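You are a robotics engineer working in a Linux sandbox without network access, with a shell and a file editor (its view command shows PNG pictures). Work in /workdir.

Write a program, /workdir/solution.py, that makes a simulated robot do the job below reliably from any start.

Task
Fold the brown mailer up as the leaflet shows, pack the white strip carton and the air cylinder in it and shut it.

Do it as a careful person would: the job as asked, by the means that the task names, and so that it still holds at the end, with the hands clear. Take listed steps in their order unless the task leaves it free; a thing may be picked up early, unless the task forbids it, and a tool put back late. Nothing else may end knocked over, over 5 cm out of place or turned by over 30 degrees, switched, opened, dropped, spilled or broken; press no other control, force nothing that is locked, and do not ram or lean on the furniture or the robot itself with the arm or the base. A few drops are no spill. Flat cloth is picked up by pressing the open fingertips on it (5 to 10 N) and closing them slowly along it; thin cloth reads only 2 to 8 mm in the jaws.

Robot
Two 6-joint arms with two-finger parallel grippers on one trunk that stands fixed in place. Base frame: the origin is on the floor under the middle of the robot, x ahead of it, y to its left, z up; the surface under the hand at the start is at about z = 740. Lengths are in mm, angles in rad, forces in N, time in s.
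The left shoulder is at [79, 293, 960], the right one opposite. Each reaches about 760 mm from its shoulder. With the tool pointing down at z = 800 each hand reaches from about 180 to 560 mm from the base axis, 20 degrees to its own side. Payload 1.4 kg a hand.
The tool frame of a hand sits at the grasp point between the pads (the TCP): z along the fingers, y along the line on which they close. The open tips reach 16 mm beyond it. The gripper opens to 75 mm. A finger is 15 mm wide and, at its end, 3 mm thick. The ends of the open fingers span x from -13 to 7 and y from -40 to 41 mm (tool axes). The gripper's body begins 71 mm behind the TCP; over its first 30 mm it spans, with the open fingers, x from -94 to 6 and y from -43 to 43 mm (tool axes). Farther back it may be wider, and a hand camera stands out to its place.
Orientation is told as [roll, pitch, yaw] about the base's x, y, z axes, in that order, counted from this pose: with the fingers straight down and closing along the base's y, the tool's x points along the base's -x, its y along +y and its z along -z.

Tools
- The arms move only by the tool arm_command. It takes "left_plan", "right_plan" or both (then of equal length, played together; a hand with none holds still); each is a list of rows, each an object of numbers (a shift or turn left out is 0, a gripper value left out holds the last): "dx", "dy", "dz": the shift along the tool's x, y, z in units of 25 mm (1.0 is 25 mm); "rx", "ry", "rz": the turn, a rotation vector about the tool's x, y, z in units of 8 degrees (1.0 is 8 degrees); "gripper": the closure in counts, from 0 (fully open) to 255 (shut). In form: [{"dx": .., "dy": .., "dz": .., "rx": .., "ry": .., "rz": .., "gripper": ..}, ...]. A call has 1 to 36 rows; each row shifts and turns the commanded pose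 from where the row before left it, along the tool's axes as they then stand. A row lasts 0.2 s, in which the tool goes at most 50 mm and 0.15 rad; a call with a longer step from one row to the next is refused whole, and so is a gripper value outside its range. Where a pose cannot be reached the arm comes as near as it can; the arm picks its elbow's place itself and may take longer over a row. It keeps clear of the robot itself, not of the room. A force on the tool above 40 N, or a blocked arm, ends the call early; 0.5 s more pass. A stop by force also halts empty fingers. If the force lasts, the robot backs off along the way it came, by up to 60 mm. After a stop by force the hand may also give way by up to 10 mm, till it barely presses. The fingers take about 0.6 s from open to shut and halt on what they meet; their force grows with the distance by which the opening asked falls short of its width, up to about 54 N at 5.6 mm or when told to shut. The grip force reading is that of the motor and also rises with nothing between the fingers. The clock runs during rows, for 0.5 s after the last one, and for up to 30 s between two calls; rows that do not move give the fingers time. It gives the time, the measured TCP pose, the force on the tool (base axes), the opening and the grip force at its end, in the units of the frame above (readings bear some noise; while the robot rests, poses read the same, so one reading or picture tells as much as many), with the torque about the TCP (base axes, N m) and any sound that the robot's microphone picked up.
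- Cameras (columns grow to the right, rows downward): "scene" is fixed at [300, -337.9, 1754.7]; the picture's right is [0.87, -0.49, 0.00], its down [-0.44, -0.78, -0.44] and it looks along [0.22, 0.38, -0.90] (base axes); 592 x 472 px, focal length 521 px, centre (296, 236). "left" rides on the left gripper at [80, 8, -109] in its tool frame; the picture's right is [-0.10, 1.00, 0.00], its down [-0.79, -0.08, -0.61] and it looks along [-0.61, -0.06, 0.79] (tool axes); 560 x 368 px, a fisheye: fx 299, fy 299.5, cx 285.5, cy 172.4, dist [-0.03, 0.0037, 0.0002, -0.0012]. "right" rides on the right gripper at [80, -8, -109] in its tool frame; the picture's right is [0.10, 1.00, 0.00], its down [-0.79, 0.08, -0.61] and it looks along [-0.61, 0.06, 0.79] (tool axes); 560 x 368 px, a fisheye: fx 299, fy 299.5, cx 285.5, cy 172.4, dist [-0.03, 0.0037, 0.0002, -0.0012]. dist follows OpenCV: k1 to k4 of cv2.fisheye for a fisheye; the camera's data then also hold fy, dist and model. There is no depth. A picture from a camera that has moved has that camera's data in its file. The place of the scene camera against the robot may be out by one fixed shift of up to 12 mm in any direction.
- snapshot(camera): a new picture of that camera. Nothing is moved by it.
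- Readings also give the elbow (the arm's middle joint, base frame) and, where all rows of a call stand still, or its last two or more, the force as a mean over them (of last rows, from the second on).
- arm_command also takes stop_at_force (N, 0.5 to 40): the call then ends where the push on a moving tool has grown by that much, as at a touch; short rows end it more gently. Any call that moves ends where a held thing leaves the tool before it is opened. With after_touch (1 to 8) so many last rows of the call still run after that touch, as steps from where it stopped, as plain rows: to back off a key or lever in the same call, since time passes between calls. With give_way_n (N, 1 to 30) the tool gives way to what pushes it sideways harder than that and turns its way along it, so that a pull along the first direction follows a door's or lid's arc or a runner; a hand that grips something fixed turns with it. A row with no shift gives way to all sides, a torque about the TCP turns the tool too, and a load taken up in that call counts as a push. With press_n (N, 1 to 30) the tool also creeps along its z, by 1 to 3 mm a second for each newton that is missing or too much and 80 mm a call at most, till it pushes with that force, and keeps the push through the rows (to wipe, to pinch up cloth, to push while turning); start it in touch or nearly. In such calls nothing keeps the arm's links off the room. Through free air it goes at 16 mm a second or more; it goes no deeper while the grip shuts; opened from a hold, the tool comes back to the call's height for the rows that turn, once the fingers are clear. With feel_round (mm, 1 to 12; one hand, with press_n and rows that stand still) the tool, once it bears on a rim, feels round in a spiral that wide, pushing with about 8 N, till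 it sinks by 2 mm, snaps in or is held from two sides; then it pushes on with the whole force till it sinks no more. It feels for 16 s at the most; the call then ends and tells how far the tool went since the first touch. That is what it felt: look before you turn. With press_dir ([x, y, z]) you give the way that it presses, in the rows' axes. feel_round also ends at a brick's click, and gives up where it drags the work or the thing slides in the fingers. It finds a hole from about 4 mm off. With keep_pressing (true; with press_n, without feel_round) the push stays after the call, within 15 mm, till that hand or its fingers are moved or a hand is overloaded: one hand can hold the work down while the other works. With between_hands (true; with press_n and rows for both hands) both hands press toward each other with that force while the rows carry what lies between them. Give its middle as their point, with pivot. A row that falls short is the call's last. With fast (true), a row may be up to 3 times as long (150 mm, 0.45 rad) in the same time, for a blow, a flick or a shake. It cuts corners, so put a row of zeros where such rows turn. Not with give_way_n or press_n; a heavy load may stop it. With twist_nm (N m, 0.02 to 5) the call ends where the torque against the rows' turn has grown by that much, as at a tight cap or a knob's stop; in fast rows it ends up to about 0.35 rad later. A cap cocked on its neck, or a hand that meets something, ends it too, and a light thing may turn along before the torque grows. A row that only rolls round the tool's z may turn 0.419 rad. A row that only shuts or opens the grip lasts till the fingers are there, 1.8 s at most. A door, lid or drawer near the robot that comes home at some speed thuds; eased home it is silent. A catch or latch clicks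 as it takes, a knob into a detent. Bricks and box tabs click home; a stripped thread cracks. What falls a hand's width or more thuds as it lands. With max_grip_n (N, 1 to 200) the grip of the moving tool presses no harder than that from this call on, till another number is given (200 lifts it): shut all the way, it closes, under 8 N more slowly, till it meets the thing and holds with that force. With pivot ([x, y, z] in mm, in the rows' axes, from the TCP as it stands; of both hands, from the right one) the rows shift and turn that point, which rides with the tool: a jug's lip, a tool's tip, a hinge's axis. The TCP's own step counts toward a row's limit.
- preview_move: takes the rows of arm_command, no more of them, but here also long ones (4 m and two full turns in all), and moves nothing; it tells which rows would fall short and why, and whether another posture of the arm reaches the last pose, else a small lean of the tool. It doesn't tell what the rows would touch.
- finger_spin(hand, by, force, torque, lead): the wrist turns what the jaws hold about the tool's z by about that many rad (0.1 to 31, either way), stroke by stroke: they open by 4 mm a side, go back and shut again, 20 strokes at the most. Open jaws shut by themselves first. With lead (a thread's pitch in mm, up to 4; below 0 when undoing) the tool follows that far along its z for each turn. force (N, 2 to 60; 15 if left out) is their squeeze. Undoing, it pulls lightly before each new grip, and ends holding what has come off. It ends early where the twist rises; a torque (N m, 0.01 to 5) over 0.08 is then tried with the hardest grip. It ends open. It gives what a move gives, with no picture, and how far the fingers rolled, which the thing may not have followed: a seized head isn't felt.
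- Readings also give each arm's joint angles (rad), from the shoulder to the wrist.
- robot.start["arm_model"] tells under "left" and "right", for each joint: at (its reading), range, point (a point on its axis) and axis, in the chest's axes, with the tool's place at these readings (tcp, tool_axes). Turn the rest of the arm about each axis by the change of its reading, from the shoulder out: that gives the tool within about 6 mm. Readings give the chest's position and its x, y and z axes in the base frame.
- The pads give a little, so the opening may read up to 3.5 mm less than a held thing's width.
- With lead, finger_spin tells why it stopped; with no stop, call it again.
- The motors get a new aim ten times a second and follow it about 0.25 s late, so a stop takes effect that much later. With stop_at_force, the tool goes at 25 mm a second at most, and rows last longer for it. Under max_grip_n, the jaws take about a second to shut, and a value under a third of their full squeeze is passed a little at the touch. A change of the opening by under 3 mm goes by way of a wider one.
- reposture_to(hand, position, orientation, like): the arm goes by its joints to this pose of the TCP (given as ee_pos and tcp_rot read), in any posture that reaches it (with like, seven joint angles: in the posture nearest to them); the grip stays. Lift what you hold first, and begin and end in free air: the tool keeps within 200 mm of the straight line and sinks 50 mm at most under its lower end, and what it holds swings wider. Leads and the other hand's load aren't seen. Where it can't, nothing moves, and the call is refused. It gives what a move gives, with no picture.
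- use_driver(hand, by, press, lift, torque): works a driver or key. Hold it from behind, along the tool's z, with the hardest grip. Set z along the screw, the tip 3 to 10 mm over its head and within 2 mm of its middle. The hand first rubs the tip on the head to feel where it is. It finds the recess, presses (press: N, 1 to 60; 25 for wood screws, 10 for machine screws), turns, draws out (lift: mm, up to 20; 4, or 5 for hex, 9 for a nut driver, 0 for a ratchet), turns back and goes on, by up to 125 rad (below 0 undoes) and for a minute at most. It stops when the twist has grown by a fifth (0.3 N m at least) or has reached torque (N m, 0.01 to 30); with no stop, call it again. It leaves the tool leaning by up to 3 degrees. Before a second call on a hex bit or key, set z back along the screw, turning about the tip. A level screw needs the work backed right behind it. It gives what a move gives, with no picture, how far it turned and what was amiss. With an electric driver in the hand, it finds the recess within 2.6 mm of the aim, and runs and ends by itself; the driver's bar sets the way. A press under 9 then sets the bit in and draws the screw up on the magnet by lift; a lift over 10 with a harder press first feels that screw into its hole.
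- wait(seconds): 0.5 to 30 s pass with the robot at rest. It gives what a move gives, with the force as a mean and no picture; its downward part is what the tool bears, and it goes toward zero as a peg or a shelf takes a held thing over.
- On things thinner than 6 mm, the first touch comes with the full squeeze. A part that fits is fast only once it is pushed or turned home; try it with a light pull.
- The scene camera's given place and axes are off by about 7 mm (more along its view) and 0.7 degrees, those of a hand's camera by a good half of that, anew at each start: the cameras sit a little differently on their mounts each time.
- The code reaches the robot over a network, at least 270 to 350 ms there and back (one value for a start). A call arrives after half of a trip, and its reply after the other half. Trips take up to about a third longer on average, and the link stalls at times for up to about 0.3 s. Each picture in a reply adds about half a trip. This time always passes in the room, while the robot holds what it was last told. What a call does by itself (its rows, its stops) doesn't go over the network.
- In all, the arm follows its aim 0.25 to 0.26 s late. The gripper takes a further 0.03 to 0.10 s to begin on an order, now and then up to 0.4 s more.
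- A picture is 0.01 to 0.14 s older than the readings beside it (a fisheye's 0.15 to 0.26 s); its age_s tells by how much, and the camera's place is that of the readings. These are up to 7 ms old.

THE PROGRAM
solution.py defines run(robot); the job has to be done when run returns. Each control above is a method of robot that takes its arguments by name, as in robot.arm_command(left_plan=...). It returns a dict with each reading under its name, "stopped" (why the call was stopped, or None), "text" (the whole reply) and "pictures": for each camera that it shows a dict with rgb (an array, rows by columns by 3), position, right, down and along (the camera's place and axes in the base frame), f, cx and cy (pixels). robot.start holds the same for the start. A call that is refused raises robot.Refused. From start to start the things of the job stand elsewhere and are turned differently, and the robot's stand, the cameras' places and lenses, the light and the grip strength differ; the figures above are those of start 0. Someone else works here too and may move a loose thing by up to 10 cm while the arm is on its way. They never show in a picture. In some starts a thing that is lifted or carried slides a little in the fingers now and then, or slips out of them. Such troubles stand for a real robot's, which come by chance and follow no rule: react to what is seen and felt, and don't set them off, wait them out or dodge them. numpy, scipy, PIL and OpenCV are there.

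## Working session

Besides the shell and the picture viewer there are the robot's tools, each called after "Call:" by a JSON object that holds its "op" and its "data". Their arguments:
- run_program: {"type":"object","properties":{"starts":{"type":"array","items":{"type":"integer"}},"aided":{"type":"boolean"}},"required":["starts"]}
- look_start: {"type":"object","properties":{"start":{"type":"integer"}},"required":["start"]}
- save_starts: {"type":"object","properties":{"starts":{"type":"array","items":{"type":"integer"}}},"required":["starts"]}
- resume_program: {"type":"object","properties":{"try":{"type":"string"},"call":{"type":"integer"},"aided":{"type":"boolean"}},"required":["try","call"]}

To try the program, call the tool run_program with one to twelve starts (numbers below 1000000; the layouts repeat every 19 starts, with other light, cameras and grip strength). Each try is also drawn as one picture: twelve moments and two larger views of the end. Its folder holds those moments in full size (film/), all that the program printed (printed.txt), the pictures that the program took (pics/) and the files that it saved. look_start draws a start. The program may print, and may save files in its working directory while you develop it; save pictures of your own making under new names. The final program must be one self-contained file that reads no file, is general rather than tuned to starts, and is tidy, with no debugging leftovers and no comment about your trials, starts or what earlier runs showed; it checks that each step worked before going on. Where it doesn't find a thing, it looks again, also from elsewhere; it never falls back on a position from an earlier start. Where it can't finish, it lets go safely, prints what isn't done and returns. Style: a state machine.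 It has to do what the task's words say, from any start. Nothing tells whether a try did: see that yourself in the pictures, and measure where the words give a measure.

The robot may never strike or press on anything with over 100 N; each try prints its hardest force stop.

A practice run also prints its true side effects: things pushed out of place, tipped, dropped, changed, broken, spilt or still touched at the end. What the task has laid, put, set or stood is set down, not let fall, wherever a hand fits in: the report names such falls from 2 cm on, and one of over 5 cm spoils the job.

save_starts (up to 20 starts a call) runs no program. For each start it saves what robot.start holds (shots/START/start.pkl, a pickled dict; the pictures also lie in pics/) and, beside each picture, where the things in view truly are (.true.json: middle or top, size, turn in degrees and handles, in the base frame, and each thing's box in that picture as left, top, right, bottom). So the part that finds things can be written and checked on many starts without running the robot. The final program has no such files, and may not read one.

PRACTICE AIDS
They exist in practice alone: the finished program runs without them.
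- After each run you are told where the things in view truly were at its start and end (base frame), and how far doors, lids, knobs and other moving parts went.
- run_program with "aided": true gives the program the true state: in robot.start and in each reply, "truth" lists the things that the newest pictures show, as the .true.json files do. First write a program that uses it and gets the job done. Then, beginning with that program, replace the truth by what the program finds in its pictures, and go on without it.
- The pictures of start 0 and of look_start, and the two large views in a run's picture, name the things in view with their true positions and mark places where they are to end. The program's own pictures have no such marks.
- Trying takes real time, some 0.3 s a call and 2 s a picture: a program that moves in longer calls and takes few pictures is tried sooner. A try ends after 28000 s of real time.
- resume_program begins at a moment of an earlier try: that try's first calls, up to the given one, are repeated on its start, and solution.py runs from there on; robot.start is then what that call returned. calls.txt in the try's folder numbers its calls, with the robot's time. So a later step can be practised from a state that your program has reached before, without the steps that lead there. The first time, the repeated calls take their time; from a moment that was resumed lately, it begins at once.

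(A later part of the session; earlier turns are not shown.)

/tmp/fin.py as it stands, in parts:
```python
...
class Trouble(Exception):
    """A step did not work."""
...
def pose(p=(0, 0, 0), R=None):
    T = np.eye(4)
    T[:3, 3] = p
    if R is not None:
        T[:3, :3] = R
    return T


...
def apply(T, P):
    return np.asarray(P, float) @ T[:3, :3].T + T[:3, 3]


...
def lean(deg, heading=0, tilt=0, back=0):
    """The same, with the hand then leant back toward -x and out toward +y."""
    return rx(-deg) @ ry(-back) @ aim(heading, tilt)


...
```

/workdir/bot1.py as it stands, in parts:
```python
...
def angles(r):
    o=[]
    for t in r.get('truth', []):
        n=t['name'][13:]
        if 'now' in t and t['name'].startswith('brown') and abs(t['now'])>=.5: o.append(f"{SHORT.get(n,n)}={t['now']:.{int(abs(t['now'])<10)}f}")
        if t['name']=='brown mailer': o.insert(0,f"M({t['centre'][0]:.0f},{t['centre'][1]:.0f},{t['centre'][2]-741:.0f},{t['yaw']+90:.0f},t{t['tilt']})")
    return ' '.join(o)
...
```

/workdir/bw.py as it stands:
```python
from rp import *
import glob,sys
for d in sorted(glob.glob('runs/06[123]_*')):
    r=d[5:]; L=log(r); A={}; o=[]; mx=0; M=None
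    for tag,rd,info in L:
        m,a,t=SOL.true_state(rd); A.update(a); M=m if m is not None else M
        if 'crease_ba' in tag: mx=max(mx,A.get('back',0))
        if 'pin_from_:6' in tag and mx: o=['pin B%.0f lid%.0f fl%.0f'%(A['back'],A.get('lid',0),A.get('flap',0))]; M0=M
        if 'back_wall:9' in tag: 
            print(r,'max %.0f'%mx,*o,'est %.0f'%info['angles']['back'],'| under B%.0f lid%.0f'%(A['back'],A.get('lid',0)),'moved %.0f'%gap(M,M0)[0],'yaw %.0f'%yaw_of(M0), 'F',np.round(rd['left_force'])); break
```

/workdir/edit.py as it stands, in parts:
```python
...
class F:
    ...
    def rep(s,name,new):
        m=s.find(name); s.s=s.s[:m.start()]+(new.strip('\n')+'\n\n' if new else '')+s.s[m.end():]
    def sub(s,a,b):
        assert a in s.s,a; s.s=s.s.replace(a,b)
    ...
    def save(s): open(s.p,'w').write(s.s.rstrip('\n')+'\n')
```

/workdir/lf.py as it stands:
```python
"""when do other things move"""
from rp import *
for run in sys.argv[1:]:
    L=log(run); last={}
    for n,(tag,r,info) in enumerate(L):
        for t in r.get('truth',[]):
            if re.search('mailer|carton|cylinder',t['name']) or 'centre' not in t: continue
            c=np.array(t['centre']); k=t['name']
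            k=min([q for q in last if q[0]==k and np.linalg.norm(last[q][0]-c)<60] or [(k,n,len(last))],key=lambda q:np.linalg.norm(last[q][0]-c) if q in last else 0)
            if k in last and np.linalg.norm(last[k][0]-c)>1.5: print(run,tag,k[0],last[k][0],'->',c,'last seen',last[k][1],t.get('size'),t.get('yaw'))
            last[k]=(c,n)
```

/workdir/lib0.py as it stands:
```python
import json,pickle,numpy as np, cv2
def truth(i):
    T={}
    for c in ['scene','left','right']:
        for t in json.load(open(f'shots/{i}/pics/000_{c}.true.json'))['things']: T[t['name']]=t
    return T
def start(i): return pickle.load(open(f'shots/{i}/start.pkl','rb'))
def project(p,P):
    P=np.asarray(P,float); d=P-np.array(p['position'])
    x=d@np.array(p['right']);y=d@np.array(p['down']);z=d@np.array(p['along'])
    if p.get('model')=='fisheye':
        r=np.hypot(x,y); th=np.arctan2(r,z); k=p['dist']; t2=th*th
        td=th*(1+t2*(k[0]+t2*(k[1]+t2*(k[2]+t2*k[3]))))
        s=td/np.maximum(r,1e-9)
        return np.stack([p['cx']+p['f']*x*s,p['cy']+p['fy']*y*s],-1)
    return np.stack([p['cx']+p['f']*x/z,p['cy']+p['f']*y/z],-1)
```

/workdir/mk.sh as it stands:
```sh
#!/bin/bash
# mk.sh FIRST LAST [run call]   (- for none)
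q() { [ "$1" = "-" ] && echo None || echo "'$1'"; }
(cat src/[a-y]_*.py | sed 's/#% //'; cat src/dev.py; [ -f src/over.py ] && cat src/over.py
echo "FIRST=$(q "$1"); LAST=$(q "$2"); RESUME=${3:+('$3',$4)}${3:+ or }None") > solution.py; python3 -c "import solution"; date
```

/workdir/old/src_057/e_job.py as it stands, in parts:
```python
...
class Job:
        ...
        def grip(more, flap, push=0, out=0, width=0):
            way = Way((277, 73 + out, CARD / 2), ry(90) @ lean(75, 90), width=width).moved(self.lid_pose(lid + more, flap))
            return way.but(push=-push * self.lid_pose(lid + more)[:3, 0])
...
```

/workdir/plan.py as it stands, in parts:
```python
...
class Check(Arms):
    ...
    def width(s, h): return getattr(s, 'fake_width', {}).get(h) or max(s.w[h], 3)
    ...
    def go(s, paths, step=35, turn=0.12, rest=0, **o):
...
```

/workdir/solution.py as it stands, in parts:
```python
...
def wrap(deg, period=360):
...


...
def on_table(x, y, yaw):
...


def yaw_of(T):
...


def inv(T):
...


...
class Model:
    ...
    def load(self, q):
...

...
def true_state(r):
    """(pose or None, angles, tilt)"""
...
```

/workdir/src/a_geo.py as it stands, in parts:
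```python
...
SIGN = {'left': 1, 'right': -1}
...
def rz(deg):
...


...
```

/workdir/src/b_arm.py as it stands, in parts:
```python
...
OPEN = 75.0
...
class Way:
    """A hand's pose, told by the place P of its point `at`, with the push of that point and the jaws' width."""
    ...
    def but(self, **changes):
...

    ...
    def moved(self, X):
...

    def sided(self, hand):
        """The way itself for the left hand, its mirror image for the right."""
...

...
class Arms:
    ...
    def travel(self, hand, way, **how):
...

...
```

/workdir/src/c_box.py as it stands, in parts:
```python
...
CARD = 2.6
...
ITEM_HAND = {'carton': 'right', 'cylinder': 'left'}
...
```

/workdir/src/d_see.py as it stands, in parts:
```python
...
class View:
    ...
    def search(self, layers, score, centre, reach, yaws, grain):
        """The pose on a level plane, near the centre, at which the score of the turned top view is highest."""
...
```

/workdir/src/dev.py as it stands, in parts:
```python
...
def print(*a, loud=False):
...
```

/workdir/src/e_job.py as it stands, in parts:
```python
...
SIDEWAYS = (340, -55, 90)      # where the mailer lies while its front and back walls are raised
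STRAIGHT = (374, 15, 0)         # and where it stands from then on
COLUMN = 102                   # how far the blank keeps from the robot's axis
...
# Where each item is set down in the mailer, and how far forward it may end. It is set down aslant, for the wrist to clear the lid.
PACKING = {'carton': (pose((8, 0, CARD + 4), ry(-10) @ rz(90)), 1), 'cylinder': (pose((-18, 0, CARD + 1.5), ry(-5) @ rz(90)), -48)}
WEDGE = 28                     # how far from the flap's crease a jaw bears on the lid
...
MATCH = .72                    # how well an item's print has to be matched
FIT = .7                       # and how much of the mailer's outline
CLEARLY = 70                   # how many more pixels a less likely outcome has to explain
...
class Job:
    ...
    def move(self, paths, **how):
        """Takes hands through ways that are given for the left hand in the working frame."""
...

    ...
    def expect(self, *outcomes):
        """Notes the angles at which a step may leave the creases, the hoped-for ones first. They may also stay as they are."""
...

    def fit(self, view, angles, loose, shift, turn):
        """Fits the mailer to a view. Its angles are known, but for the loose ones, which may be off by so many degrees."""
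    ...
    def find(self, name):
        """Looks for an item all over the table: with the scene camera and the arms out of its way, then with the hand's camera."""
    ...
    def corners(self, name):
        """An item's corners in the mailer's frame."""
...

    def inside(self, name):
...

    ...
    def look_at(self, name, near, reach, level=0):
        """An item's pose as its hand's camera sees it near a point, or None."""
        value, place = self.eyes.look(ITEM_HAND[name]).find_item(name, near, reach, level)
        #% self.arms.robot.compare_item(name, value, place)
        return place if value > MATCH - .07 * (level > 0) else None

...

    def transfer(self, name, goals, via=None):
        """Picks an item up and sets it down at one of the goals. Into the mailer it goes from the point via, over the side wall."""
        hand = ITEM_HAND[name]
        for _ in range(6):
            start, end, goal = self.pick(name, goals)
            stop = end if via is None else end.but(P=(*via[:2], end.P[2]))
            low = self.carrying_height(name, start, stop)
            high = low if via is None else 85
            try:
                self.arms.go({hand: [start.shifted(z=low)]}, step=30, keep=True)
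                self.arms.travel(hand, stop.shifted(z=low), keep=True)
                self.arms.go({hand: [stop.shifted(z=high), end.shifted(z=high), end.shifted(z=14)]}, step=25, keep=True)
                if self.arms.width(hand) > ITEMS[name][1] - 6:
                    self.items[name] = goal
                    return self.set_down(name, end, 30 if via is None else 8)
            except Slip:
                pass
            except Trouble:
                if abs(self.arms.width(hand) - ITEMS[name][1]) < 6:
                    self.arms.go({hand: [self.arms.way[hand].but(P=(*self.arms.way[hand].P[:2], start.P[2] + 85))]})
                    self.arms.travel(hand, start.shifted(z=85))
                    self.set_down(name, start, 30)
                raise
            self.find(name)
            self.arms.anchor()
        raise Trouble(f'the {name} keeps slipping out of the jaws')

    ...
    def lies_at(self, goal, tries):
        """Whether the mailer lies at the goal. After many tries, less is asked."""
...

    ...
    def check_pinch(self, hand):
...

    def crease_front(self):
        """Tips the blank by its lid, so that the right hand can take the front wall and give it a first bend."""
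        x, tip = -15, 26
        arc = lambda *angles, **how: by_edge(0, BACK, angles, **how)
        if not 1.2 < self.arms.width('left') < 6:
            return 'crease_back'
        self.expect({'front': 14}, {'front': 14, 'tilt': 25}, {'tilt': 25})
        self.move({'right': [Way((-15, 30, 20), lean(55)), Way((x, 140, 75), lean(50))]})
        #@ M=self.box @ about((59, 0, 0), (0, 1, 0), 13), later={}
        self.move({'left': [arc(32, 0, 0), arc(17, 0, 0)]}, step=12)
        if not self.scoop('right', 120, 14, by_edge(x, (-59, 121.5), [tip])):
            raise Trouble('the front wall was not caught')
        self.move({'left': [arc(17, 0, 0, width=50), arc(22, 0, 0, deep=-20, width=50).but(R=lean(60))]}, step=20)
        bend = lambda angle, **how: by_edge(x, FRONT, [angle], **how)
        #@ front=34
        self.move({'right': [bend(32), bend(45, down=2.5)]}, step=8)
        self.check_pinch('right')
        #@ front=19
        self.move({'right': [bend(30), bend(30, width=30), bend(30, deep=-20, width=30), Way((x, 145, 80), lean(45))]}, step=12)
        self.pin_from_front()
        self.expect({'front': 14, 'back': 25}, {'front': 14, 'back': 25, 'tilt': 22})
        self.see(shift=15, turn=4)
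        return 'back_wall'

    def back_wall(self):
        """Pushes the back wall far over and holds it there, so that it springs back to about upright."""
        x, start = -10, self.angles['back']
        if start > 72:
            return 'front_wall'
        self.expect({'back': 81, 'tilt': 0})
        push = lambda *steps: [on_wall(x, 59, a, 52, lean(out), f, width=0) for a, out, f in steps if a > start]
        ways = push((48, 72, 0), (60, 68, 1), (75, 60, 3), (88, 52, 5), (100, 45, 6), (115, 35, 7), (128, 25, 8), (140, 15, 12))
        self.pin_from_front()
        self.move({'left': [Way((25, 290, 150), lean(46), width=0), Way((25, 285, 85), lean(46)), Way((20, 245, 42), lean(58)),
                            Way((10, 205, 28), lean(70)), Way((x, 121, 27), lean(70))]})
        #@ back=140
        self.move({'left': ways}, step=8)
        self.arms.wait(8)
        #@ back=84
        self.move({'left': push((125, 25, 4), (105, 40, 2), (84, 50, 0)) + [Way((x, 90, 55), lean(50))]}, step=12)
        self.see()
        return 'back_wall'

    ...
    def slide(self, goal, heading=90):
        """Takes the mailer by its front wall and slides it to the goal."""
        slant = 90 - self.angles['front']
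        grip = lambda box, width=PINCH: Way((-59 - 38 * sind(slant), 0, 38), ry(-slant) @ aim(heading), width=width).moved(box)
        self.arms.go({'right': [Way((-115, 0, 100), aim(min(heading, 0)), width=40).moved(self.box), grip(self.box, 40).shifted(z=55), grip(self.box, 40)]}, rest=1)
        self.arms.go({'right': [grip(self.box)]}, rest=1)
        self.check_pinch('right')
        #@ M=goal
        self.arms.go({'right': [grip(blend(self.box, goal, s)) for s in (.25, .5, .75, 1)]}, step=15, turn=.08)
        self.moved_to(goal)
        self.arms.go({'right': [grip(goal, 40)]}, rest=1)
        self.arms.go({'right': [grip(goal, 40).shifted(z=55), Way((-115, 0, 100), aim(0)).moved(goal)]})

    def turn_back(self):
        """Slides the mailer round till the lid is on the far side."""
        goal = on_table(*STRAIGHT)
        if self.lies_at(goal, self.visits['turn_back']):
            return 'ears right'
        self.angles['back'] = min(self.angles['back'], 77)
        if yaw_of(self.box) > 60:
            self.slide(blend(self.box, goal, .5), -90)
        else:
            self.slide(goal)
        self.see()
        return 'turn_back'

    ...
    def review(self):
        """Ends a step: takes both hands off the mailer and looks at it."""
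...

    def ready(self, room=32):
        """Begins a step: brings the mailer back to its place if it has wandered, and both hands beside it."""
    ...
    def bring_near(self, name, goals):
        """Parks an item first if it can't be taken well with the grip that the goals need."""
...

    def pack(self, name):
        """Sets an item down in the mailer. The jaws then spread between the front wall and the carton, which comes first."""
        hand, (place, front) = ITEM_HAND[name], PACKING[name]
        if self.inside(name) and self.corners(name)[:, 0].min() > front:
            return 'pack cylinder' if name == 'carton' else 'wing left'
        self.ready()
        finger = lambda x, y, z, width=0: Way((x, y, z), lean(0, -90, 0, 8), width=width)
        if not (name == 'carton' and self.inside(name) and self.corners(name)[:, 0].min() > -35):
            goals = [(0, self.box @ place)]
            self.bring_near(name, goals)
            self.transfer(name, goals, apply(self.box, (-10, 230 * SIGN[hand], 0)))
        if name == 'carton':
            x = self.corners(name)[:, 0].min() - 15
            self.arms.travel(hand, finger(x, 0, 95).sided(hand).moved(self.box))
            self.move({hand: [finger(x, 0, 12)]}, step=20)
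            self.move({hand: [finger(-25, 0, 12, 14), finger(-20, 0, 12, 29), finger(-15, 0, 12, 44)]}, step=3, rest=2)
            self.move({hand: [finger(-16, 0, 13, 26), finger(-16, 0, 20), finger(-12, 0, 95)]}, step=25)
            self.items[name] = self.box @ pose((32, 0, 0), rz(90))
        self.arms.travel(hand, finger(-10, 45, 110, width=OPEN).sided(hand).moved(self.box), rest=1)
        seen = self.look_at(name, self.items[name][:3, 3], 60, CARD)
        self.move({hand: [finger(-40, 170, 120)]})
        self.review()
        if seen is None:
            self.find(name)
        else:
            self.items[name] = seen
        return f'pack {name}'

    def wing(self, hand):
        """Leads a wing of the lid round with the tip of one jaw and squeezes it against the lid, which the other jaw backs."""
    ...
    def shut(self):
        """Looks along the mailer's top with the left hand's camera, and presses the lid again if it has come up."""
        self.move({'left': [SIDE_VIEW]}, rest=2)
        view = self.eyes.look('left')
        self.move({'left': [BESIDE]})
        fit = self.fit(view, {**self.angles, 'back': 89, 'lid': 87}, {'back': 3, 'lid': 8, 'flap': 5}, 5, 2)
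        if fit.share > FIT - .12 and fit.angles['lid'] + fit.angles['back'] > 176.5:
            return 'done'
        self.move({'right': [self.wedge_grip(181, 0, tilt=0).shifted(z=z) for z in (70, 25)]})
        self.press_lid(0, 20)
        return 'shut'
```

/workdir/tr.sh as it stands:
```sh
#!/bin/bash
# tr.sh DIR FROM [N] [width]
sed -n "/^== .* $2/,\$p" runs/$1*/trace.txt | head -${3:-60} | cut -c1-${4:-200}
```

```bash
cd /workdir && ./tr.sh 063_start130 crease_front 22 200 | grep -v 'see 0' | cut -c1-170; python3 bw.py 061 062 063 2>&1 | tail -40 | cut -c1-200
```

```text
== 120 crease_front t=331 06:16:24
121 crease_fr:7 r(-140,15,75)d(3,2,-1)F(0,0,-1)w0 M(343,-56,88.1 t0 z1) B=39
122 crease_fr:9 l(266,0,64)d(-0,1,-1)F(-2,2,1)w2g60 M(340,-56,87.7 t14 z15) B=26 lid=7
123 scoop:3 r(-130,15,14)d(-1,-3,1)F(-0,-0,2)w56
124 scoop:4 r(-105,15,14)d(-1,-1,-2)F(-0,-1,-2)w56
125 pinch:2 r(-87,15,73)d(-0,1,-3)F(2,3,1)w56 M(340,-55,87.7 t17 z18) B=28
126 pinch:3 r(-87,15,73)d(-0,1,-3)F(1,0,0)w3g60 M(340,-52,87.8 t25 z27) B=35 F=1 lid=8
127 crease_fr:12 l(295,0,96)d(-2,0,0)F(2,-2,-2)w50 M(340,-52,87.8 t26 z26) B=26
128 crease_fr:15 r(-90,15,33)d(3,1,3)F(-0,-2,1)w2g60 M(341,-52,87.7 t5 z5) F=36
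129 crease_fr:18 r(-145,15,80)d(-1,0,-3)F(-0,-1,-2)w30 M(341,-53,87.7) F=14
130 pin_from_:4 r(-35,15,115)d(-0,2,-0)F(-2,4,0)w0
131 pin_from_:5 r(-20,15,17)d(1,-2,1)F(0,-3,-1)w0
132 pin_from_:6 r(-20,15,3)d(-2,2,-4)F(-1,-0,18)w0 lid=7
133 see:3 #28 scene
134 stand_asi:9 l(295,0,260)d(-1,2,-2)F(-1,1,-1)w50
135 stand_asi:10 l(463,49,305)d(-2,2,-3)F(3,-1,1)w75 lid=7
136 stand_asi:9 r(-18,15,260)d(0,-0,-2)F(0,0,-1)w0
137 stand_asi:10 r(-489,94,305)d(4,0,1)F(3,2,-2)w75 M(341,-53,88.0)
138 _ov:4 l(274,14,265)d(1,2,-0)F(-0,-0,-2)w75 B=26
139 _ov:5 #29 left
140 _ov:6 l(463,49,305)d(-0,0,0)F(-0,0,-0)w75 r(-166,2,265)d(-0,1,-1)F(-0,-0,0)w75 M(341,-53,87.7) F=14
141 _ov:7 #30 right
061_start100 max 69 pin B26 lid7 fl-0 est 25 | under B32 lid9 moved 0 yaw 88 F [1. 1. 0.]
061_start101 max 69 pin B26 lid6 fl-0 est 25 | under B31 lid8 moved 1 yaw 88 F [ 1.  0. -1.]
061_start103 max 68 pin B26 lid7 fl-0 est 25 | under B31 lid8 moved 1 yaw 87 F [ 2.  1. -3.]
061_start106 max 68 pin B26 lid7 fl-0 est 25 | under B30 lid8 moved 0 yaw 87 F [ 1.  1. -1.]
061_start108 max 68 pin B26 lid7 fl-0 est 25 | under B32 lid9 moved 0 yaw 91 F [0. 2. 2.]
061_start110 max 68 pin B26 lid8 fl-0 est 25 | under B30 lid10 moved 1 yaw 89 F [ 1.  1. -1.]
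061_start111 max 68 pin B26 lid7 fl-0 est 25 | under B31 lid8 moved 1 yaw 88 F [ 2.  2. -0.]
061_start112 max 68 pin B26 lid7 fl-0 est 25 | under B32 lid8 moved 0 yaw 91 F [ 1.  1. -4.]
061_start113 max 70 pin B27 lid5 fl0 est 25 | under B32 lid7 moved 0 yaw 88 F [ 0.  0. -3.]
061_start98 max 68 pin B26 lid7 fl-0 est 25 | under B30 lid9 moved 0 yaw 90 F [ 2.  2. -1.]
061_start99 max 67 pin B25 lid8 fl-0 est 25 | under B30 lid9 moved 1 yaw 89 F [ 3.  2. -3.]
062_start105 max 71 pin B28 lid6 fl-0 est 25 | under B33 lid7 moved 0 yaw 89 F [ 2.  2. -1.]
062_start114 max 68 pin B25 lid7 fl-0 est 25 | under B31 lid9 moved 0 yaw 89 F [ 2.  1. -2.]
062_start115 max 69 pin B26 lid8 fl-0 est 25 | under B30 lid10 moved 0 yaw 86 F [ 3.  2. -0.]
062_start116 max 70 pin B27 lid5 fl-0 est 25 | under B32 lid6 moved 1 yaw 88 F [-1.  0.  1.]
062_start117 max 68 pin B26 lid7 fl-0 est 25 | under B31 lid8 moved 0 yaw 87 F [ 2.  1. -3.]
062_start119 max 67 pin B25 lid7 fl-0 est 25 | under B31 lid9 moved 0 yaw 86 F [-3. -2.  3.]
062_start121 max 67 pin B26 lid8 fl-0 est 25 | under B31 lid9 moved 0 yaw 88 F [ 2.  1. -3.]
062_start123 max 68 pin B26 lid7 fl-0 est 25 | under B31 lid8 moved 1 yaw 89 F [ 1.  0. -0.]
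062_start124 max 67 pin B26 lid7 fl-0 est 25 | under B31 lid8 moved 0 yaw 87 F [ 0.  1. -2.]
062_start125 max 67 pin B25 lid7 fl-0 est 25 | under B31 lid9 moved 0 yaw 91 F [1. 1. 2.]
062_start126 max 69 pin B27 lid8 fl-0 est 25 | under B31 lid8 moved 0 yaw 88 F [0. 2. 0.]
063_start105 max 70 pin B27 lid7 fl-0 est 25 | under B33 lid8 moved 0 yaw 91 F [-0. -0.  2.]
063_start128 max 68 pin B25 lid6 fl-0 est 25 | under B30 lid8 moved 0 yaw 91 F [ 1.  2. -1.]
063_start129 max 68 pin B26 lid8 fl-0 est 25 | under B31 lid9 moved 0 yaw 92 F [ 2.  1. -2.]
063_start130 max 67 pin B26 lid7 fl-0 est 25 | under B31 lid8 moved 0 yaw 88 F [ 2.  2. -1.]
063_start131 max 69 pin B27 lid7 fl-0 est 25 | under B31 lid8 moved 1 yaw 89 F [-0. -0. -3.]
063_start132 max 67 pin B18 lid6 fl-0 est 25 | under B0 lid31 moved 69 yaw 99 F [ 0. 12.  6.]
063_start133 max 68 pin B26 lid7 fl-0 est 25 | under B29 lid9 moved 0 yaw 87 F [ 3.  1. -3.]
063_start134 max 69 pin B26 lid7 fl-0 est 25 | under B31 lid8 moved 0 yaw 89 F [ 2.  1. -1.]
063_start137 max 67 pin B26 lid8 fl-0 est 25 | under B30 lid8 moved 1 yaw 89 F [2. 1. 0.]
063_start139 max 67 pin B25 lid8 fl-0 est 25 | under B30 lid10 moved 0 yaw 87 F [1. 1. 0.]
063_start141 max 67 pin B25 lid7 fl-0 est 25 | under B31 lid9 moved 1 yaw 85 F [ 2.  1. -1.]
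063_start146 max 68 pin B26 lid7 fl-0 est 25 | under B31 lid8 moved 1 yaw 89 F [2. 1. 0.]
```

```bash
cd /workdir && cat > by.py <<'E'
import sys,pickle,glob,numpy as np,re
for run in sys.argv[1:]:
  for d in sorted(glob.glob(f'runs/{run}_*')):
    T=open(d+'/trace.txt').read().split('\n'); M=None; o={}; slides=0
    for l in T:
        m=re.search(r' M\((-?\d+),(-?\d+),(-?[\d.]+)',l)
        if m and not l.startswith(' '): M=m.groups()
        if l.startswith('=='):
            s=' '.join(l.split()[2:-2])
            if s in('ears right','crease_side left','crease_side right','pack carton','wing left','wing right','tuck','shut') and s not in o: o[s]='%s,%s'%M[:2]
        slides+='slide:4' in l
    v=[re.search(r'item \w+ ([\d.]+)',T[k+1])[1] for k,l in enumerate(T[:-1]) if 'look_at' in l and 'pack:' in T[k-1] and 'item' in T[k+1]]
    print(d[5:].ljust(13),*[x.ljust(7) for x in o.values()],'slides',slides,*v)
E
python3 by.py 062 063; python3 lf.py 061 062 063 2>&1 | tail -12 | cut -c1-200; cat lf3.py | head -30; cat q4.py | head -40
```

```text
062_start105  377,15  378,15  390,6   402,12  390,18  390,18  390,18  slides 2 0.68 0.86
062_start114  379,17  380,18  391,13  403,21  396,25  396,25  396,25  401,26  slides 2 0.70 0.87
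062_start115  381,15  383,15  395,8   410,18  406,21  406,21  406,21  415,24  slides 2 0.71 0.87
062_start116  386,14  387,14  400,8   409,17  399,24  399,23  399,24  410,24  slides 2 0.76 0.88
062_start117  385,12  387,12  399,3   408,14  402,16  402,16  402,16  406,15  slides 2 0.74 0.88
062_start119  372,8   372,8   385,-2  395,9   383,12  383,12  383,12  388,12  slides 2 0.72 0.88
062_start121  382,10  383,10  390,5   400,16  393,20  393,20  393,20  399,18  slides 2 0.67 0.87
062_start123  383,15  384,15  391,15  400,26  386,28  386,28  386,28  391,28  slides 2 0.74 0.87
062_start124  370,14  370,14  380,11  396,21  382,26  382,26  382,26  388,24  slides 2 0.71 0.87
062_start125  370,11  372,12  386,2   400,6   391,11  391,10  391,11  396,10  slides 2 0.78 0.88
062_start126  370,14  371,14  382,3   394,9   386,13  386,13  386,13  401,13  slides 2 0.74 0.86
062_start128  slides 0
063_start105  374,13  374,13  379,3   389,13  377,30  377,30  377,30  384,35  slides 2 0.57 0.86
063_start128  382,9   382,8   393,0   404,10  398,13  398,13  398,13  401,11  slides 2 0.74 0.88
063_start129  373,18  375,19  383,13  399,24  391,26  391,26  391,26  401,27  slides 2 0.71 0.88
063_start130  382,10  383,10  389,6   402,15  390,17  390,17  390,17  389,15  slides 2 0.76 0.87
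063_start131  373,18  374,18  384,12  394,19  388,22  388,22  388,22  394,22  slides 2 0.76 0.88
063_start132  slides 10
063_start133  374,16  375,16  386,12  399,28  391,30  391,29  391,29  395,30  slides 2 0.73 0.88
063_start134  379,10  380,10  389,2   401,11  389,14  389,14  389,14  413,18  slides 2 0.70 0.87
063_start137  377,5   378,6   387,4   400,9   389,12  389,12  389,12  392,11  slides 2 0.71 0.87
063_start139  387,6   388,6   401,-1  414,6   405,8   404,8   404,8   409,11  slides 2 0.77 0.88
063_start141  380,5   381,4   392,1   409,12  400,22  399,22  399,22  398,19  slides 2 0.74 0.87
063_start146  369,3   370,4   380,3   399,5   390,9   390,9   390,9   396,8   slides 2 0.74 0.89
Traceback (most recent call last):
  File "/workdir/lf.py", line 4, in <module>
    L=log(run); last={}
  File "/workdir/rp.py", line 5, in log
    def log(run): return pickle.load(open(f'/workdir/runs/{run}/log.pkl','rb'))
                                     ~~~~^^^^^^^^^^^^^^^^^^^^^^^^^^^^^^^^^^^^^
FileNotFoundError: [Errno 2] No such file or directory: '/workdir/runs/061/log.pkl'
from plan import *
import plan
board=[(Hull([(x, y, z) for x in (135, 555) for y, z in ((414, 740), (607, 740), (478, 1005))],'board',15),np.eye(4))]
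for k in ('hands','bar','tab','box','tip','cmd','cam'): plan.LIM[k]=-999
plan.LIM['obs']=25
def rep(A,B,worst,extra=()):
    v=nearest(A['left'],board)
    if 'l-obs' not in worst or v<worst['l-obs']: worst['l-obs']=v
plan.report=rep
j=dry(SIDEWAYS); j.arms.quiet=True; j.stand_aside(); j.arms.quiet=False
play(j,'crease_back','turn_back')
j=dry(STRAIGHT,back=82,front=83,lid=6); j.arms.quiet=True; j.rise(*HANDS); j.arms.quiet=False
j.arms.clicks=0; j.latch=lambda h:None
play(j,'ears left','crease_side right')
j.angles.update({'right wing':86}); j.wing('left')
"""dry run of clear_table and turn_blank from a logged survey"""
from rp import *
for run in sys.argv[1:]:
    L=log(run); k=[k for k,l in enumerate(L) if l[0].startswith('snap') and 'scene' in l[1]['pictures'] and l[2]['G'] is not None][0]
    j=at(run,k,True); j.eyes.clutter=clutter(run); v=j.eyes.look('scene'); j.overview=lambda: v
    for n in ITEMS: j.find(n)
    print('#',run,j.box[:2,3],round(yaw_of(j.box)),{n:(T[:2,3].round().tolist(),round(yaw_of(T))) for n,T in j.items.items()})
    j.find=lambda n: None; j.look_at=lambda name,*a,**k: j.items[name]; j.arms.fake_width={'right':45,'left':32}; j.see=lambda **k: None
    j.arms.obs=[o for o in OBS if o[0].name in ('board','leaflet','leaflet2')]
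    j.arms.quiet=True; m0=j.arms.missed
    def missed(h,miss):
        if miss[0]>3 or miss[1]>.1: print('  miss',h,np.round(miss,2).tolist(),j.arms.frames[-1][0] if j.arms.frames else '')
    j.arms.missed=missed; ch=j.carrying_height; j.carrying_height=lambda n,a,b: (z:=ch(n,a,b), print('   height',n,z))[0]
    try:
        play(j,'clear_table','turn_blank'); print('  ->',{n:(T[:2,3].round().tolist(),round(yaw_of(T))) for n,T in j.items.items()})
        n=0
        while j.turn_blank()=='turn_blank' and n<10: n+=1
        print('  drags',n,'t=%.0f'%j.arms.robot.r['time_s'])
        j.angles.update({'left outer':90}); j.box=on_table(*STRAIGHT)
        j.angles.update({'front':84,'back':84,'lid':6,**{f'{h} {p}':a for h in HANDS for p,a in (('outer',90),('top',80),('inner',100),('front ear',90),('back ear',90))}}); j.arms.ang=dict(j.angles); j.arms.quiet=True; j.stand_aside(); j.arms.quiet=False; j.arms.obs=[]
        for n in ITEMS: print('  ',n,j.holds(n,[(0,j.box@PACKING[n][0])])[0]); j.pack(n)
    except Trouble as t: print('  TROUBLE',t)
```

```bash
cd /workdir && cat > cy2.py <<'E'
import sys,pickle,glob,numpy as np
from solution import *
from builtins import print
for run in sys.argv[1:]:
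  for d in sorted(glob.glob(f'runs/{run}_*')):
    L=pickle.load(open(d+'/log.pkl','rb')); out=[]; on=False
    for tag,r,info in L:
        on = on or 'right outer' in (info or {}).get('angles',{})
        if on and any(s in tag for s in('transfer:11','set_down:5','pack:16')):
            M,A,_=true_state(r)
            if M is None: continue
            for t in r.get('truth',[]):
                if t['name']=='white strip carton':
                    D=inv(M)@on_table(*t['centre'][:2],t['yaw'])
                    if abs(D[1,3])<50: out.append('%s(%.0f,%.0f,%.0f)'%(tag.split()[-1][:3],D[0,3],D[1,3],wrap(yaw_of(D)-90,180)))
            if 'pack:16' in tag: break
    print(d[5:],*out)
E
python3 cy2.py 062 063; cat edit.py
```

```text
062_start105 tra(4,-12,-0) set(4,-13,-0) pac(34,-13,-2)
062_start114 tra(4,-6,0) set(3,-8,-1) pac(29,-11,-4)
062_start115 tra(7,1,1) set(5,-3,1) pac(30,-7,-3)
062_start116 tra(4,-0,0) set(3,-2,0) pac(31,-8,-3)
062_start117 tra(4,0,-1) set(1,-3,-0) pac(31,-7,-2)
062_start119 tra(0,-2,0) set(-1,-5,1) pac(29,-10,-4)
062_start121 tra(3,-2,0) set(1,-5,0) pac(31,-9,-3)
062_start123 tra(1,3,0) set(-1,1,1) pac(31,-3,-2)
062_start124 tra(-1,-3,-1) set(0,-3,-1) pac(31,-9,-3)
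062_start125 tra(5,1,0) set(4,-1,0) pac(31,-5,-1)
062_start126 tra(5,0,0) set(5,-1,0) pac(30,-5,-2)
062_start128
063_start105 tra(9,-19,1) set(10,-18,1) pac(35,-18,0)
063_start128 tra(6,-2,0) set(4,-3,1) pac(30,-6,-2)
063_start129 tra(4,1,1) set(3,-2,1) pac(32,-6,-3)
063_start130 tra(2,2,0) set(1,-0,-1) pac(31,-4,-2)
063_start131 tra(4,2,1) set(3,-0,0) pac(32,-4,-2)
063_start132
063_start133 tra(5,-0,1) set(3,-3,0) pac(33,-7,-1)
063_start134 tra(5,-1,0) set(3,-4,-0) pac(30,-8,-3)
063_start137 tra(2,1,-0) set(2,-0,-0) pac(31,-4,-3)
063_start139 tra(2,-1,-0) set(0,-3,-1) pac(31,-6,-3)
063_start141 tra(4,6,-0) set(6,6,0) pac(29,1,-1)
063_start146 tra(-0,1,-0) set(-1,-1,-0) pac(30,-6,-4)
import re
class F:
    def __init__(s, path='src/e_job.py'): s.p=path; s.s=open(path).read()
    def find(s,name):
        m=re.search(r'^( *)def %s\(.*?(?=^\1def |^class |^\1@|\Z)'%name,s.s,re.S|re.M); assert m,name; return m
    def rep(s,name,new):
        m=s.find(name); s.s=s.s[:m.start()]+(new.strip('\n')+'\n\n' if new else '')+s.s[m.end():]
    def sub(s,a,b):
        assert a in s.s,a; s.s=s.s.replace(a,b)
    def add(s,new): s.s=s.s.rstrip('\n')+'\n\n'+new.strip('\n')+'\n'
    def save(s): open(s.p,'w').write(s.s.rstrip('\n')+'\n')
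```

```bash
cd /workdir && cp -r src old/src_063 && python3 - <<'E'
from edit import F
f=F()
f.sub("STRAIGHT = (374, 15, 0)         #","STRAIGHT = (374, 10, 0)        #")
f.sub("pose((8, 0, CARD + 4)","pose((8, 5, CARD + 4)")
f.sub("return place if value > MATCH - .07 * (level > 0) else None","return place if value > (MATCH_INSIDE if level else MATCH) else None")
f.sub("FIT = .7 ","MATCH_INSIDE = .55             # the same in the shade of the mailer's walls\nFIT = .7 ")
f.sub("FIT = .7                       # and how much of the mailer's outline","FIT = .7                       # how much of the mailer's outline has to be borne out")
f.sub('''    def transfer(self, name, goals, via=None):
        """Picks an item up and sets it down at one of the goals. Into the mailer it goes from the point via, over the side wall."""''',
'''    def beside_wing(self, name, end):
        """The way out to the side of a way in the mailer at which the hand and its item can turn without meeting the lid's wing."""
        side, (_, y, z) = SIGN[ITEM_HAND[name]], apply(inv(self.box), end.P)
        return end.but(P=apply(self.box, (-10, side * (230 + max(0, side * y)), z)))

    def transfer(self, name, goals, packing=False):
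        """Picks an item up and sets it down at one of the goals. Into the mailer it goes over the side wall."""''')
f.sub("stop = end if via is None else end.but(P=(*via[:2], end.P[2]))","stop = self.beside_wing(name, end) if packing else end")
f.sub("high = low if via is None else 85","high = 85 if packing else low")
f.sub("30 if via is None else 8)","8 if packing else 30)")
f.rep('pack','''
    def pack(self, name):
        """Sets an item down in the mailer, clear of where the wings come down. The carton comes first and is pushed to the back."""
        hand, (place, front) = ITEM_HAND[name], PACKING[name]
        x, y, _ = self.corners(name).T
        if self.inside(name) and x.min() > front:
            return 'pack cylinder' if name == 'carton' else 'wing left'
        self.ready()
        finger = lambda x, y, z, width=0: Way((x, y, z), lean(0, -90, 0, 8), width=width)
        if name == 'carton' and self.inside(name) and x.min() > -35 and abs(y.mean() - place[1, 3]) < 12:
            self.arms.travel(hand, finger(x.min() - 15, 0, 95).sided(hand).moved(self.box))
            self.move({hand: [finger(x.min() - 15, 0, 12)]}, step=20)
            self.move({hand: [finger(-25, 0, 12, 14), finger(-20, 0, 12, 29), finger(-15, 0, 12, 44)]}, step=3, rest=2)
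            self.move({hand: [finger(-16, 0, 13, 26), finger(-16, 0, 20), finger(-12, 0, 95)]}, step=25)
            self.items[name] = self.box @ pose((32, 0, 0), rz(90))
        else:
            goals = [(0, self.box @ place)]
            self.bring_near(name, goals)
            self.transfer(name, goals, packing=True)
        self.arms.travel(hand, finger(-10, 45, 110, width=OPEN).sided(hand).moved(self.box), rest=1)
        seen = self.look_at(name, self.items[name][:3, 3], 60, CARD)
        self.move({hand: [finger(-40, 170, 120)]})
        self.review()
        if seen is None:
            self.find(name)
        else:
            self.items[name] = seen
        return f'pack {name}'
''')
f.sub("""arc(22, 0, 0, deep=-20, width=50).but(R=lean(60))]}, step=20)""","""arc(22, 0, 0, deep=-20, width=50).but(R=lean(60)), Way((10, 320, 160), lean(46))]}, step=20)""")
f.sub("Way((25, 290, 150), lean(46), width=0), Way((25, 285, 85), lean(46))","Way((25, 300, 150), lean(46), width=0), Way((25, 295, 75), lean(46))")
f.sub("""        goal = on_table(*STRAIGHT)
        if self.lies_at(goal, self.visits['turn_back']):
            return 'ears right'
        self.angles['back'] = min(self.angles['back'], 77)
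""","""        goal = on_table(*STRAIGHT)
        if self.angles['front'] < 60:
            return 'front_wall'
        if self.lies_at(goal, self.visits['turn_back']):
            return 'ears right'
        self.angles['back'] = min(self.angles['back'], 77)
""")
f.sub("""        self.arms.go({'right': [grip(self.box)]}, rest=1)
        self.check_pinch('right')
""","""        self.arms.go({'right': [grip(self.box)]}, rest=1)
        if self.arms.width('right') < 1.2:
            self.expect({'front': 14}, {'front': 50})
            raise Trouble('the front wall was missed')
""")
f.sub("""        if fit.share > FIT - .12 and fit.angles['lid'] + fit.angles['back'] > 176.5:
            return 'done'
""","""        if fit.share > FIT - .12 and fit.angles['lid'] + fit.angles['back'] > 176.5:
            return 'done'
        if self.visits['shut'] > 4:
            raise Trouble('the lid is not seen to stay down')
""")
f.save()
E
grep -n "def work" -A22 src/e_job.py | head -5; ./mk.sh - -; sed -n 1,60p plan.py | cut -c1-220
```

```text
100:    def work(self):
101-        """Runs the states. After trouble the hands let go, the mailer is looked at anew and the state is tried again."""
102-        state, upset = 'survey', False
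103-        faults = (Trouble, self.arms.robot.Refused, ValueError, IndexError, StopIteration, cv2.error)
104-        while state != 'done' and self.visits[state] < VISITS:
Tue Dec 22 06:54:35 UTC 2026
"""Offline geometry: hand, arm, body and box shapes, clearances and drawings."""
import glob, re, sys, pickle
from lib0 import truth, start
SRC = ''.join(open(f).read() for f in sorted(glob.glob('/workdir/src/[a-y]_*.py')))
exec(compile(re.sub(r'#@ (.*)', r'self.arms.hint(\1)', SRC), 'src', 'exec'))
from scipy.spatial import ConvexHull
np.set_printoptions(linewidth=200, suppress=True, precision=1)
def boxpts(x, y, z): return [(a, b, c) for a in x for b in y for c in z]
def cyl(a, b, r, n=10):
    a, b = np.array(a, float), np.array(b, float); d = unit(b - a); u = unit(np.cross(d, [.3, .5, .8])); v = np.cross(d, u)
    return [p + r * (math.cos(t) * u + math.sin(t) * v) for p in (a, b) for t in np.arange(n) * 2 * math.pi / n]
class Hull:
    def __init__(s, pts, name, step=6):
        s.name = name; s.V = np.array(pts, float); H = ConvexHull(s.V); s.eq = np.unique(H.equations.round(6), axis=0); s.tri = H.simplices; s.n = H.equations[:, :3]
        E = {tuple(sorted((t[i], t[(i + 1) % 3]))) for t in H.simplices for i in range(3)}
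        s.S = np.vstack([np.linspace(s.V[a], s.V[b], 2 + int(np.linalg.norm(s.V[a] - s.V[b]) / step)) for a, b in E])
        s.c = s.V.mean(0); s.r = np.linalg.norm(s.V - s.c, axis=1).max()
    def sd(s, P): return (P @ s.eq[:, :3].T + s.eq[:, 3]).max(1)
def dist(A, TA, B, TB, far=40):
    X = inv(TA) @ TB
    if np.linalg.norm(apply(X, B.c) - A.c) - A.r - B.r > far: return far
    return min(A.sd(apply(X, B.S)).min(), B.sd(apply(inv(X), A.S)).min(), far)
def sect(z, x0, t): return boxpts((x0, 6.5), (0, t), (z,))
F1 = sect(16, -8, 3) + sect(-4, -31, 7) + sect(-16, -46, 10.5)
F2 = sect(-16, -46, 10.5) + sect(-45, -84, 24) + sect(-56, -92, 26)
flip = lambda P: [(x, -y, z) for x, y, z in P]
FING = {1: [Hull(F1, 'tip+', 3), Hull(F2, 'finger+')], -1: [Hull(flip(F1), 'tip-', 3), Hull(flip(F2), 'finger-')]}
def handparts(s):
    return [Hull(boxpts((-94, 6), (-44, 44), (-82, -56)), 'body'), Hull(cyl((-45, 0, -82), (-45, 0, -190), 30), 'motor', 10),
            Hull(cyl((-15, 0, -120), (75, 8 * s, -120), 6), 'stalk'), Hull(boxpts((70, 96), (8 * s - 11, 8 * s + 11), (-130, -104)), 'cam')]
HAND = {'left': handparts(1), 'right': handparts(-1)}
S12 = start(12)
MODEL = {h: Model(S12, h) for h in HANDS}
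for h in HANDS: MODEL[h].error = np.zeros(24)
def link_poses(ch, q):
    R, t = np.eye(3), np.zeros(3); out = []
    for p, a, d in zip(ch.points, ch.axes, q - ch.q0):
        S = rot(a * d); t = t + R @ (p - S @ p); R = R @ S; out.append(pose(t, R))
    return out
def armparts(ch):
    p, a = ch.points, ch.axes; up = a[5]; c = p[5] + up * ((p[4] - p[5]) @ up); out = unit(p[4] - c)
    return [(1, Hull(cyl(p[1], p[2], 36), 'upper', 20)), (2, Hull(cyl(p[2] + [0, 0, 55], p[3], 32), 'fore', 20)),
            (3, Hull(cyl(p[3] - 36 * a[3], p[3] + 36 * a[3], 32), 'wrist', 12)), (3, Hull(cyl(p[4], p[4] + 56 * out, 30), 'yawmotor', 12)), (2, Hull(cyl(p[2] - 50 * a[2], p[2] + 50 * a[2], 45), 'elbow', 20))]
ARM = {h: armparts(MODEL[h].chain) for h in HANDS}
BODY = [Hull(boxpts((-40, 158), (-400, 400), (838, 868)), 'bar', 15)]
def parts(h, q, w):
    ch = MODEL[h].chain; T = ch.fk(q); L = link_poses(ch, q)
    return [(f, T @ pose((0, s * w / 2, 0))) for s in (1, -1) for f in FING[s]] + [(p, T) for p in HAND[h]] + [(p, L[j]) for j, p in ARM[h]]
PH = {n: Hull([(x, y, z) for x, y in v[3] for z in (0, CARD)], n, 5) for n, v in PANELS.items()}
def boxparts(M, ang): return [(PH[n], M @ T) for n, T in panel_poses(ang).items()]
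def nearest(A, B, skip=lambda a, b: False):
    return min([(round(float(dist(a, Ta, b, Tb)), 1), a.name, b.name) for a, Ta in A for b, Tb in B if not skip(a.name, b.name)], default=(99, '', ''))
def lowest(A, skip=('tip+', 'tip-')): return min((round(float(apply(T, a.V)[:, 2].min() - 740), 1), a.name) for a, T in A if a.name not in skip)
def draw(items, eye, target, size=(640, 480), f=900, im=None, proj=None):
    if proj is None:
        eye = np.array(eye, float); z = unit(np.array(target) - eye); x = unit(np.cross(z, [0, 0, 1]) if abs(z[2]) < .999 else [0, -1, 0]); C = inv(pose(eye, np.array([x, np.cross(z, x), z]).T))
        pic = dict(f=f, cx=size[0] / 2, cy=size[1] / 2)
    else: C, pic = proj
    col = np.full((size[1], size[0], 3), 235, np.uint8); zb = np.full((size[1], size[0]), 1e9)
    for (H, T), c in items:
```

```bash
cd /workdir && timeout 500 python3 q4.py 063_start105 062_start114 063_start134 2>&1 | cut -c1-200 | tail -40; timeout 300 python3 lf3.py 2>&1 | cut -c1-200 | head -20
```

```text
   cylinder 187.47222498447803
   height cylinder 35
   height cylinder 60
92 290.4 transfer:10  l-jump=0.34
94 295.8 set_down:3   l-box=2(cam/left top)
95 297.3 set_down:4   l-box=-6(finger-/front)
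96 299.4 set_down:5   l-box=1(finger-/front)
# 062_start114 [425.9   2.8] -27 {'carton': ([623.0, -296.0], -52), 'cylinder': ([547.0, 360.0], -73)}
== clear_table 71
   height carton 35
  -> {'carton': ([615.0, -315.0], 0), 'cylinder': ([547.0, 360.0], -73)}
  drags 3 t=141
   carton 30.0
40 153.9 rise:7       cam-cam=123(right)
   height carton 95
46 170.1 transfer:11  r-box=4(yawmotor/flap)
47 171.6 set_down:3   r-box=4(yawmotor/flap)
48 173.1 set_down:4   r-box=4(yawmotor/flap)
49 175.2 set_down:5   r-box=4(yawmotor/flap)
   cylinder 0.0
53 186.8 pick:8       l-q4=0.19
54 189.1 pick:18      l-q4=0.19
   height cylinder 35
60 201.5 set_down:4   l-box=1(finger-/front)
# 063_start134 [390.8 -80.7] -33 {'carton': ([558.0, -357.0], 17), 'cylinder': ([536.0, 241.0], 42)}
== clear_table 72
   height carton 35
   height cylinder 60
  -> {'carton': ([540.0, -375.0], 0), 'cylinder': ([565.0, 325.0], -25)}
  drags 3 t=158
   carton 15.0
49 171.2 rise:7       cam-cam=123(right)
   height carton 95
55 187.2 transfer:11  r-box=2(yawmotor/flap)
56 188.7 set_down:3   r-box=2(yawmotor/flap)
57 190.2 set_down:4   r-box=2(yawmotor/flap)
58 192.3 set_down:5   r-box=2(yawmotor/flap)
   cylinder 47.61095279767979
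   height cylinder 60
69 217.8 set_down:4   l-box=4(finger-/front)
== crease_back 8
12  34.1 take_edge:25 l-obs=10(yawmotor/board)
13  35.6 scoop:3      l-obs=6(yawmotor/board)
14  37.3 scoop:4      l-obs=17(yawmotor/board)
15  39.0 pinch:2      l-obs=-6(yawmotor/board)
16  40.3 pinch:3      l-obs=-6(yawmotor/board)
17  46.2 crease_ba:8  l-obs=3(yawmotor/board) l-q4=0.20
18  48.7 crease_ba:11 l-q4=0.20
== crease_front 49
20  54.3 crease_fr:9  l-obs=-5(yawmotor/board)
21  55.8 scoop:3      l-obs=-5(yawmotor/board)
22  57.5 scoop:4      l-obs=-5(yawmotor/board)
23  59.2 pinch:2      l-obs=-5(yawmotor/board)
24  60.5 pinch:3      l-obs=-5(yawmotor/board)
25  63.0 crease_fr:12 l-obs=-5(yawmotor/board)
== back_wall 76
31  79.2 back_wall:9  l-jump=0.31
== back_wall 95
== front_wall 95
== front_wall 127
```

```bash
cd /workdir && sed -n 60,200p plan.py | cut -c1-240
```

```text
    for (H, T), c in items:
        V = apply(C @ T, H.V)
        if V[:, 2].min() < 20: continue
        uv = lens(pic, V)
        for t, n in zip(H.tri, H.n):
            n = (C @ T)[:3, :3] @ n
            if n @ V[t[0]] > 0: continue
            x0, y0 = np.maximum(uv[t].min(0).astype(int), 0); x1, y1 = np.minimum(uv[t].max(0).astype(int) + 2, size)
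            if x1 <= x0 or y1 <= y0: continue
            m = np.zeros((y1 - y0, x1 - x0), np.uint8); cv2.fillConvexPoly(m, ((uv[t] - [x0, y0]) * 16).astype(np.int32), 1, 8, 4)
            ys, xs = np.nonzero(m); ys += y0; xs += x0
            if not len(ys): continue
            d = np.clip((n @ V[t[0]]) / (n[0] * (xs - pic['cx']) / pic['f'] + n[1] * (ys - pic['cy']) / pic['f'] + n[2] - 1e-9), V[t, 2].min(), V[t, 2].max())
            k = d < zb[ys, xs]; zb[ys[k], xs[k]] = d[k]; col[ys[k], xs[k]] = np.array(c) * (.55 + .45 * abs(n @ unit([.4, -.5, -.8])))
    return col


OBS = [(Hull(p, n, 15), np.eye(4)) for n, p in dict(tray=boxpts((150, 470), (-520, -340), (740, 778)), gauges=boxpts((370, 545), (-600, -397), (740, 825)),
    board=[(x, y, z) for x in (135, 555) for y, z in ((600, 740), (610, 740), (478, 1005), (486, 1005))],
    leaflet=[(x, y, z) for y in (-215, 205) for x, z in ((578, 740), (780, 740), (700, 1005))], leaflet2=[(x, y, z) for y in (-260, 260) for x, z in ((615, 740), (780, 740), (735, 1005))]).items()]
class Fake:
    """Ideal robot for dry runs."""
    Refused = Exception
    def __init__(s, i=12):
        s.start = dict(start(i)); s.r = dict(s.start); s.r['stopped'] = None
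    def arm_command(s, **k): return s.r
    def wait(s, seconds): s.r['time_s'] += seconds + .4; return s.r
    def snapshot(s, camera): return s.r
def report(A, B, worst, extra=()):
    res = {'hands': nearest(A['left'], A['right'])}
    for h in HANDS:
        res[h[0] + '-bar'] = nearest([x for x in A[h] if x[0].name != 'upper'], [(BODY[0], np.eye(4))]); res[h[0] + '-tab'] = lowest(A[h])
        res[h[0] + '-box'] = nearest([x for x in A[h] if not x[0].name.startswith('tip')], B)
        res[h[0] + '-tip'] = nearest([x for x in A[h] if x[0].name.startswith('tip')], [b for b in B if b[0].name != 'base'])
        if extra: res[h[0] + '-obs'] = nearest(A[h], extra)
    for key, v in res.items():
        if key not in worst or v < worst[key]: worst[key] = v
LIM = {'hands': 25, 'bar': 25, 'tab': 7, 'box': 6, 'obs': 20, 'tip': -5, 'cmd': 12, 'cam': 185}
def worst_text(worst): return ['%s=%.0f(%s)' % (k, v[0], '/'.join(v[1:])) for k, v in worst.items() if v[0] < LIM[k.split('-')[-1]]]
def scene_items(Q, W, M, ang):
    return [(x, (205, 160, 105)) for x in boxparts(M, ang)] + [(x, (110, 130, 220)) for x in parts('left', Q['left'], W['left'])] + [(x, (110, 200, 130)) for x in parts('right', Q['right'], W['right'])]
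class Check(Arms):
    def setup(s, job):
        s.job = job
        for h in HANDS: s.model[h].error = np.zeros(24); s.sync(h)
        s.ang = {}; s.next = None; s.w = {h: 75. for h in HANDS}; s.frames = []; s.boxM = None; s.nextM = None; s.quiet = False; s.obs = OBS; s.miss = {}
    def hint(s, M=None, later=None, **a):
        if later is not None: s.later = later
        if later is not None and M is None: return
        s.next = {**(s.next or s.ang), **{k.replace('_', ' '): v for k, v in a.items()}}; s.nextM = M
    def tool(s, h): return s.way[h].T if h in s.way else Arms.tool(s, h)
    def anchor(s): pass
    def sync(s, h):
        if h in s.way: s.way[h] = s.way[h].by_tip()
        else: Arms.sync(s, h)
    def width(s, h): return getattr(s, 'fake_width', {}).get(h) or max(s.w[h], 3)
    def missed(s, h, miss):
        if miss[0] > 1.5 or miss[1] > .02: s.miss[h] = max(s.miss.get(h, (0, 0)), (round(miss[0]), round(math.degrees(miss[1]))))
    def go(s, paths, step=35, turn=0.12, rest=0, **o):
        f = sys._getframe(1)
        while f.f_code.co_name in ('move', 'travel', 'firmly', 'press'): f = f.f_back
        tag = '%s:%d' % (f.f_code.co_name[:9], f.f_lineno - f.f_code.co_firstlineno)
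        if o.get('max_grip_n') == 5: paths = {h: [w.but(width=41) for w in p] for h, p in paths.items()}
        s.miss = {}; P = s.rows(paths, step, turn)
        n = max(len(p) for p in P.values()); a0 = s.ang; a1 = s.next or a0; s.next = None
        M0 = s.job.box; M1 = s.nextM if s.nextM is not None else M0; s.nextM = None
        worst = {}; qs = {h: [s.q[h]] for h in P}
        for k in range(n):
            for h, p in P.items():
                s.way[h], s.q[h], s.asked[h] = p[k]; qs[h].append(s.q[h])
                if s.way[h].width is not None: s.w[h] = s.way[h].width
            f = (k + 1) / n; ang = {x: a0.get(x, 0) + f * (a1[x] - a0.get(x, 0)) for x in a1}; M = blend(M0, M1, f)
            if s.quiet or (k % 2 and k < n - 1): continue
            report({h: parts(h, s.q[h], s.w[h]) for h in HANDS}, boxparts(M, ang), worst, s.obs)
            C = {h: parts(h, s.model[h].chain.ik(s.asked[h], TIP, s.q[h], -9, 9)[0], s.w[h]) for h in HANDS}
            worst['cam-cam'] = min(worst.get('cam-cam', (999,)), *[(round(apply(s.asked[h], HAND_CORNERS)[:, 0].min()), h) for h in HANDS])
            worst['cmd'] = min(worst.get('cmd', (99,)), nearest(C['left'], C['right']))
        s.ang = a1; s.robot.r['time_s'] += (n + rest) * .2 + .9
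        s.frames.append((tag, dict(s.q), dict(s.w), M1, a1))
        if s.quiet: return
        out = worst_text(worst) + ['MISS %s %s' % x for x in s.miss.items()]
        for h in P:
            c = s.model[h].chain; Q = np.array(qs[h]); m = np.minimum(Q - c.lo, c.hi - Q).min(0)
            if m.min() < .2: out.append('%s-q%d=%.2f' % (h[0], m.argmin() + 1, m.min()))
            if np.abs(np.diff(Q, axis=0)).max() > .3: out.append('%s-jump=%.2f' % (h[0], np.abs(np.diff(Q, axis=0)).max()))
        if out or VERBOSE: print('%2d %5.1f %-12s' % (len(s.frames) - 1, s.robot.r['time_s'], tag), *out)
    def show(s, sel, views=((-500, 0, 500),), cols=4, size=(450, 340), f=620):
        from mont import montage
        ims = []; L = []
        for i in sel:
            tag, Q, W, M, ang = s.frames[i]
            for v in views:
                c = M[:3, 3] + [0, 0, 70]; ims.append(draw(scene_items(Q, W, M, ang), c + v, c, size, f)); L.append('%d %s' % (i, tag))
        montage(ims, cols, w=size[0], h=size[1], labels=L)
VERBOSE = False
def dry(box, i=12, **angles):
    job = Job(Fake(i)); job.arms.__class__ = Check; job.arms.way = {}; job.arms.setup(job); job.box = on_table(*box); job.see = lambda **k: (job.angles.update(job.outcomes[0]), setattr(job, 'outcomes', [{}])); job.eyes.look = lambda c: None
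    job.arms.ang = {k.replace('_', ' '): v for k, v in angles.items()}; job.angles = dict(job.arms.ang)
    for n, t in (('carton', 'white strip carton'), ('cylinder', 'air cylinder')): t = truth(i)[t]; job.items[n] = on_table(*t['centre'][:2], t['yaw'])
    return job
def play(job, state, last=None):
    while state and state != last and hasattr(job, state.split()[0]):
        print('==', state, '%.0f' % job.arms.robot.r['time_s']); state = getattr(job, state.split()[0])(*state.split()[1:])
```

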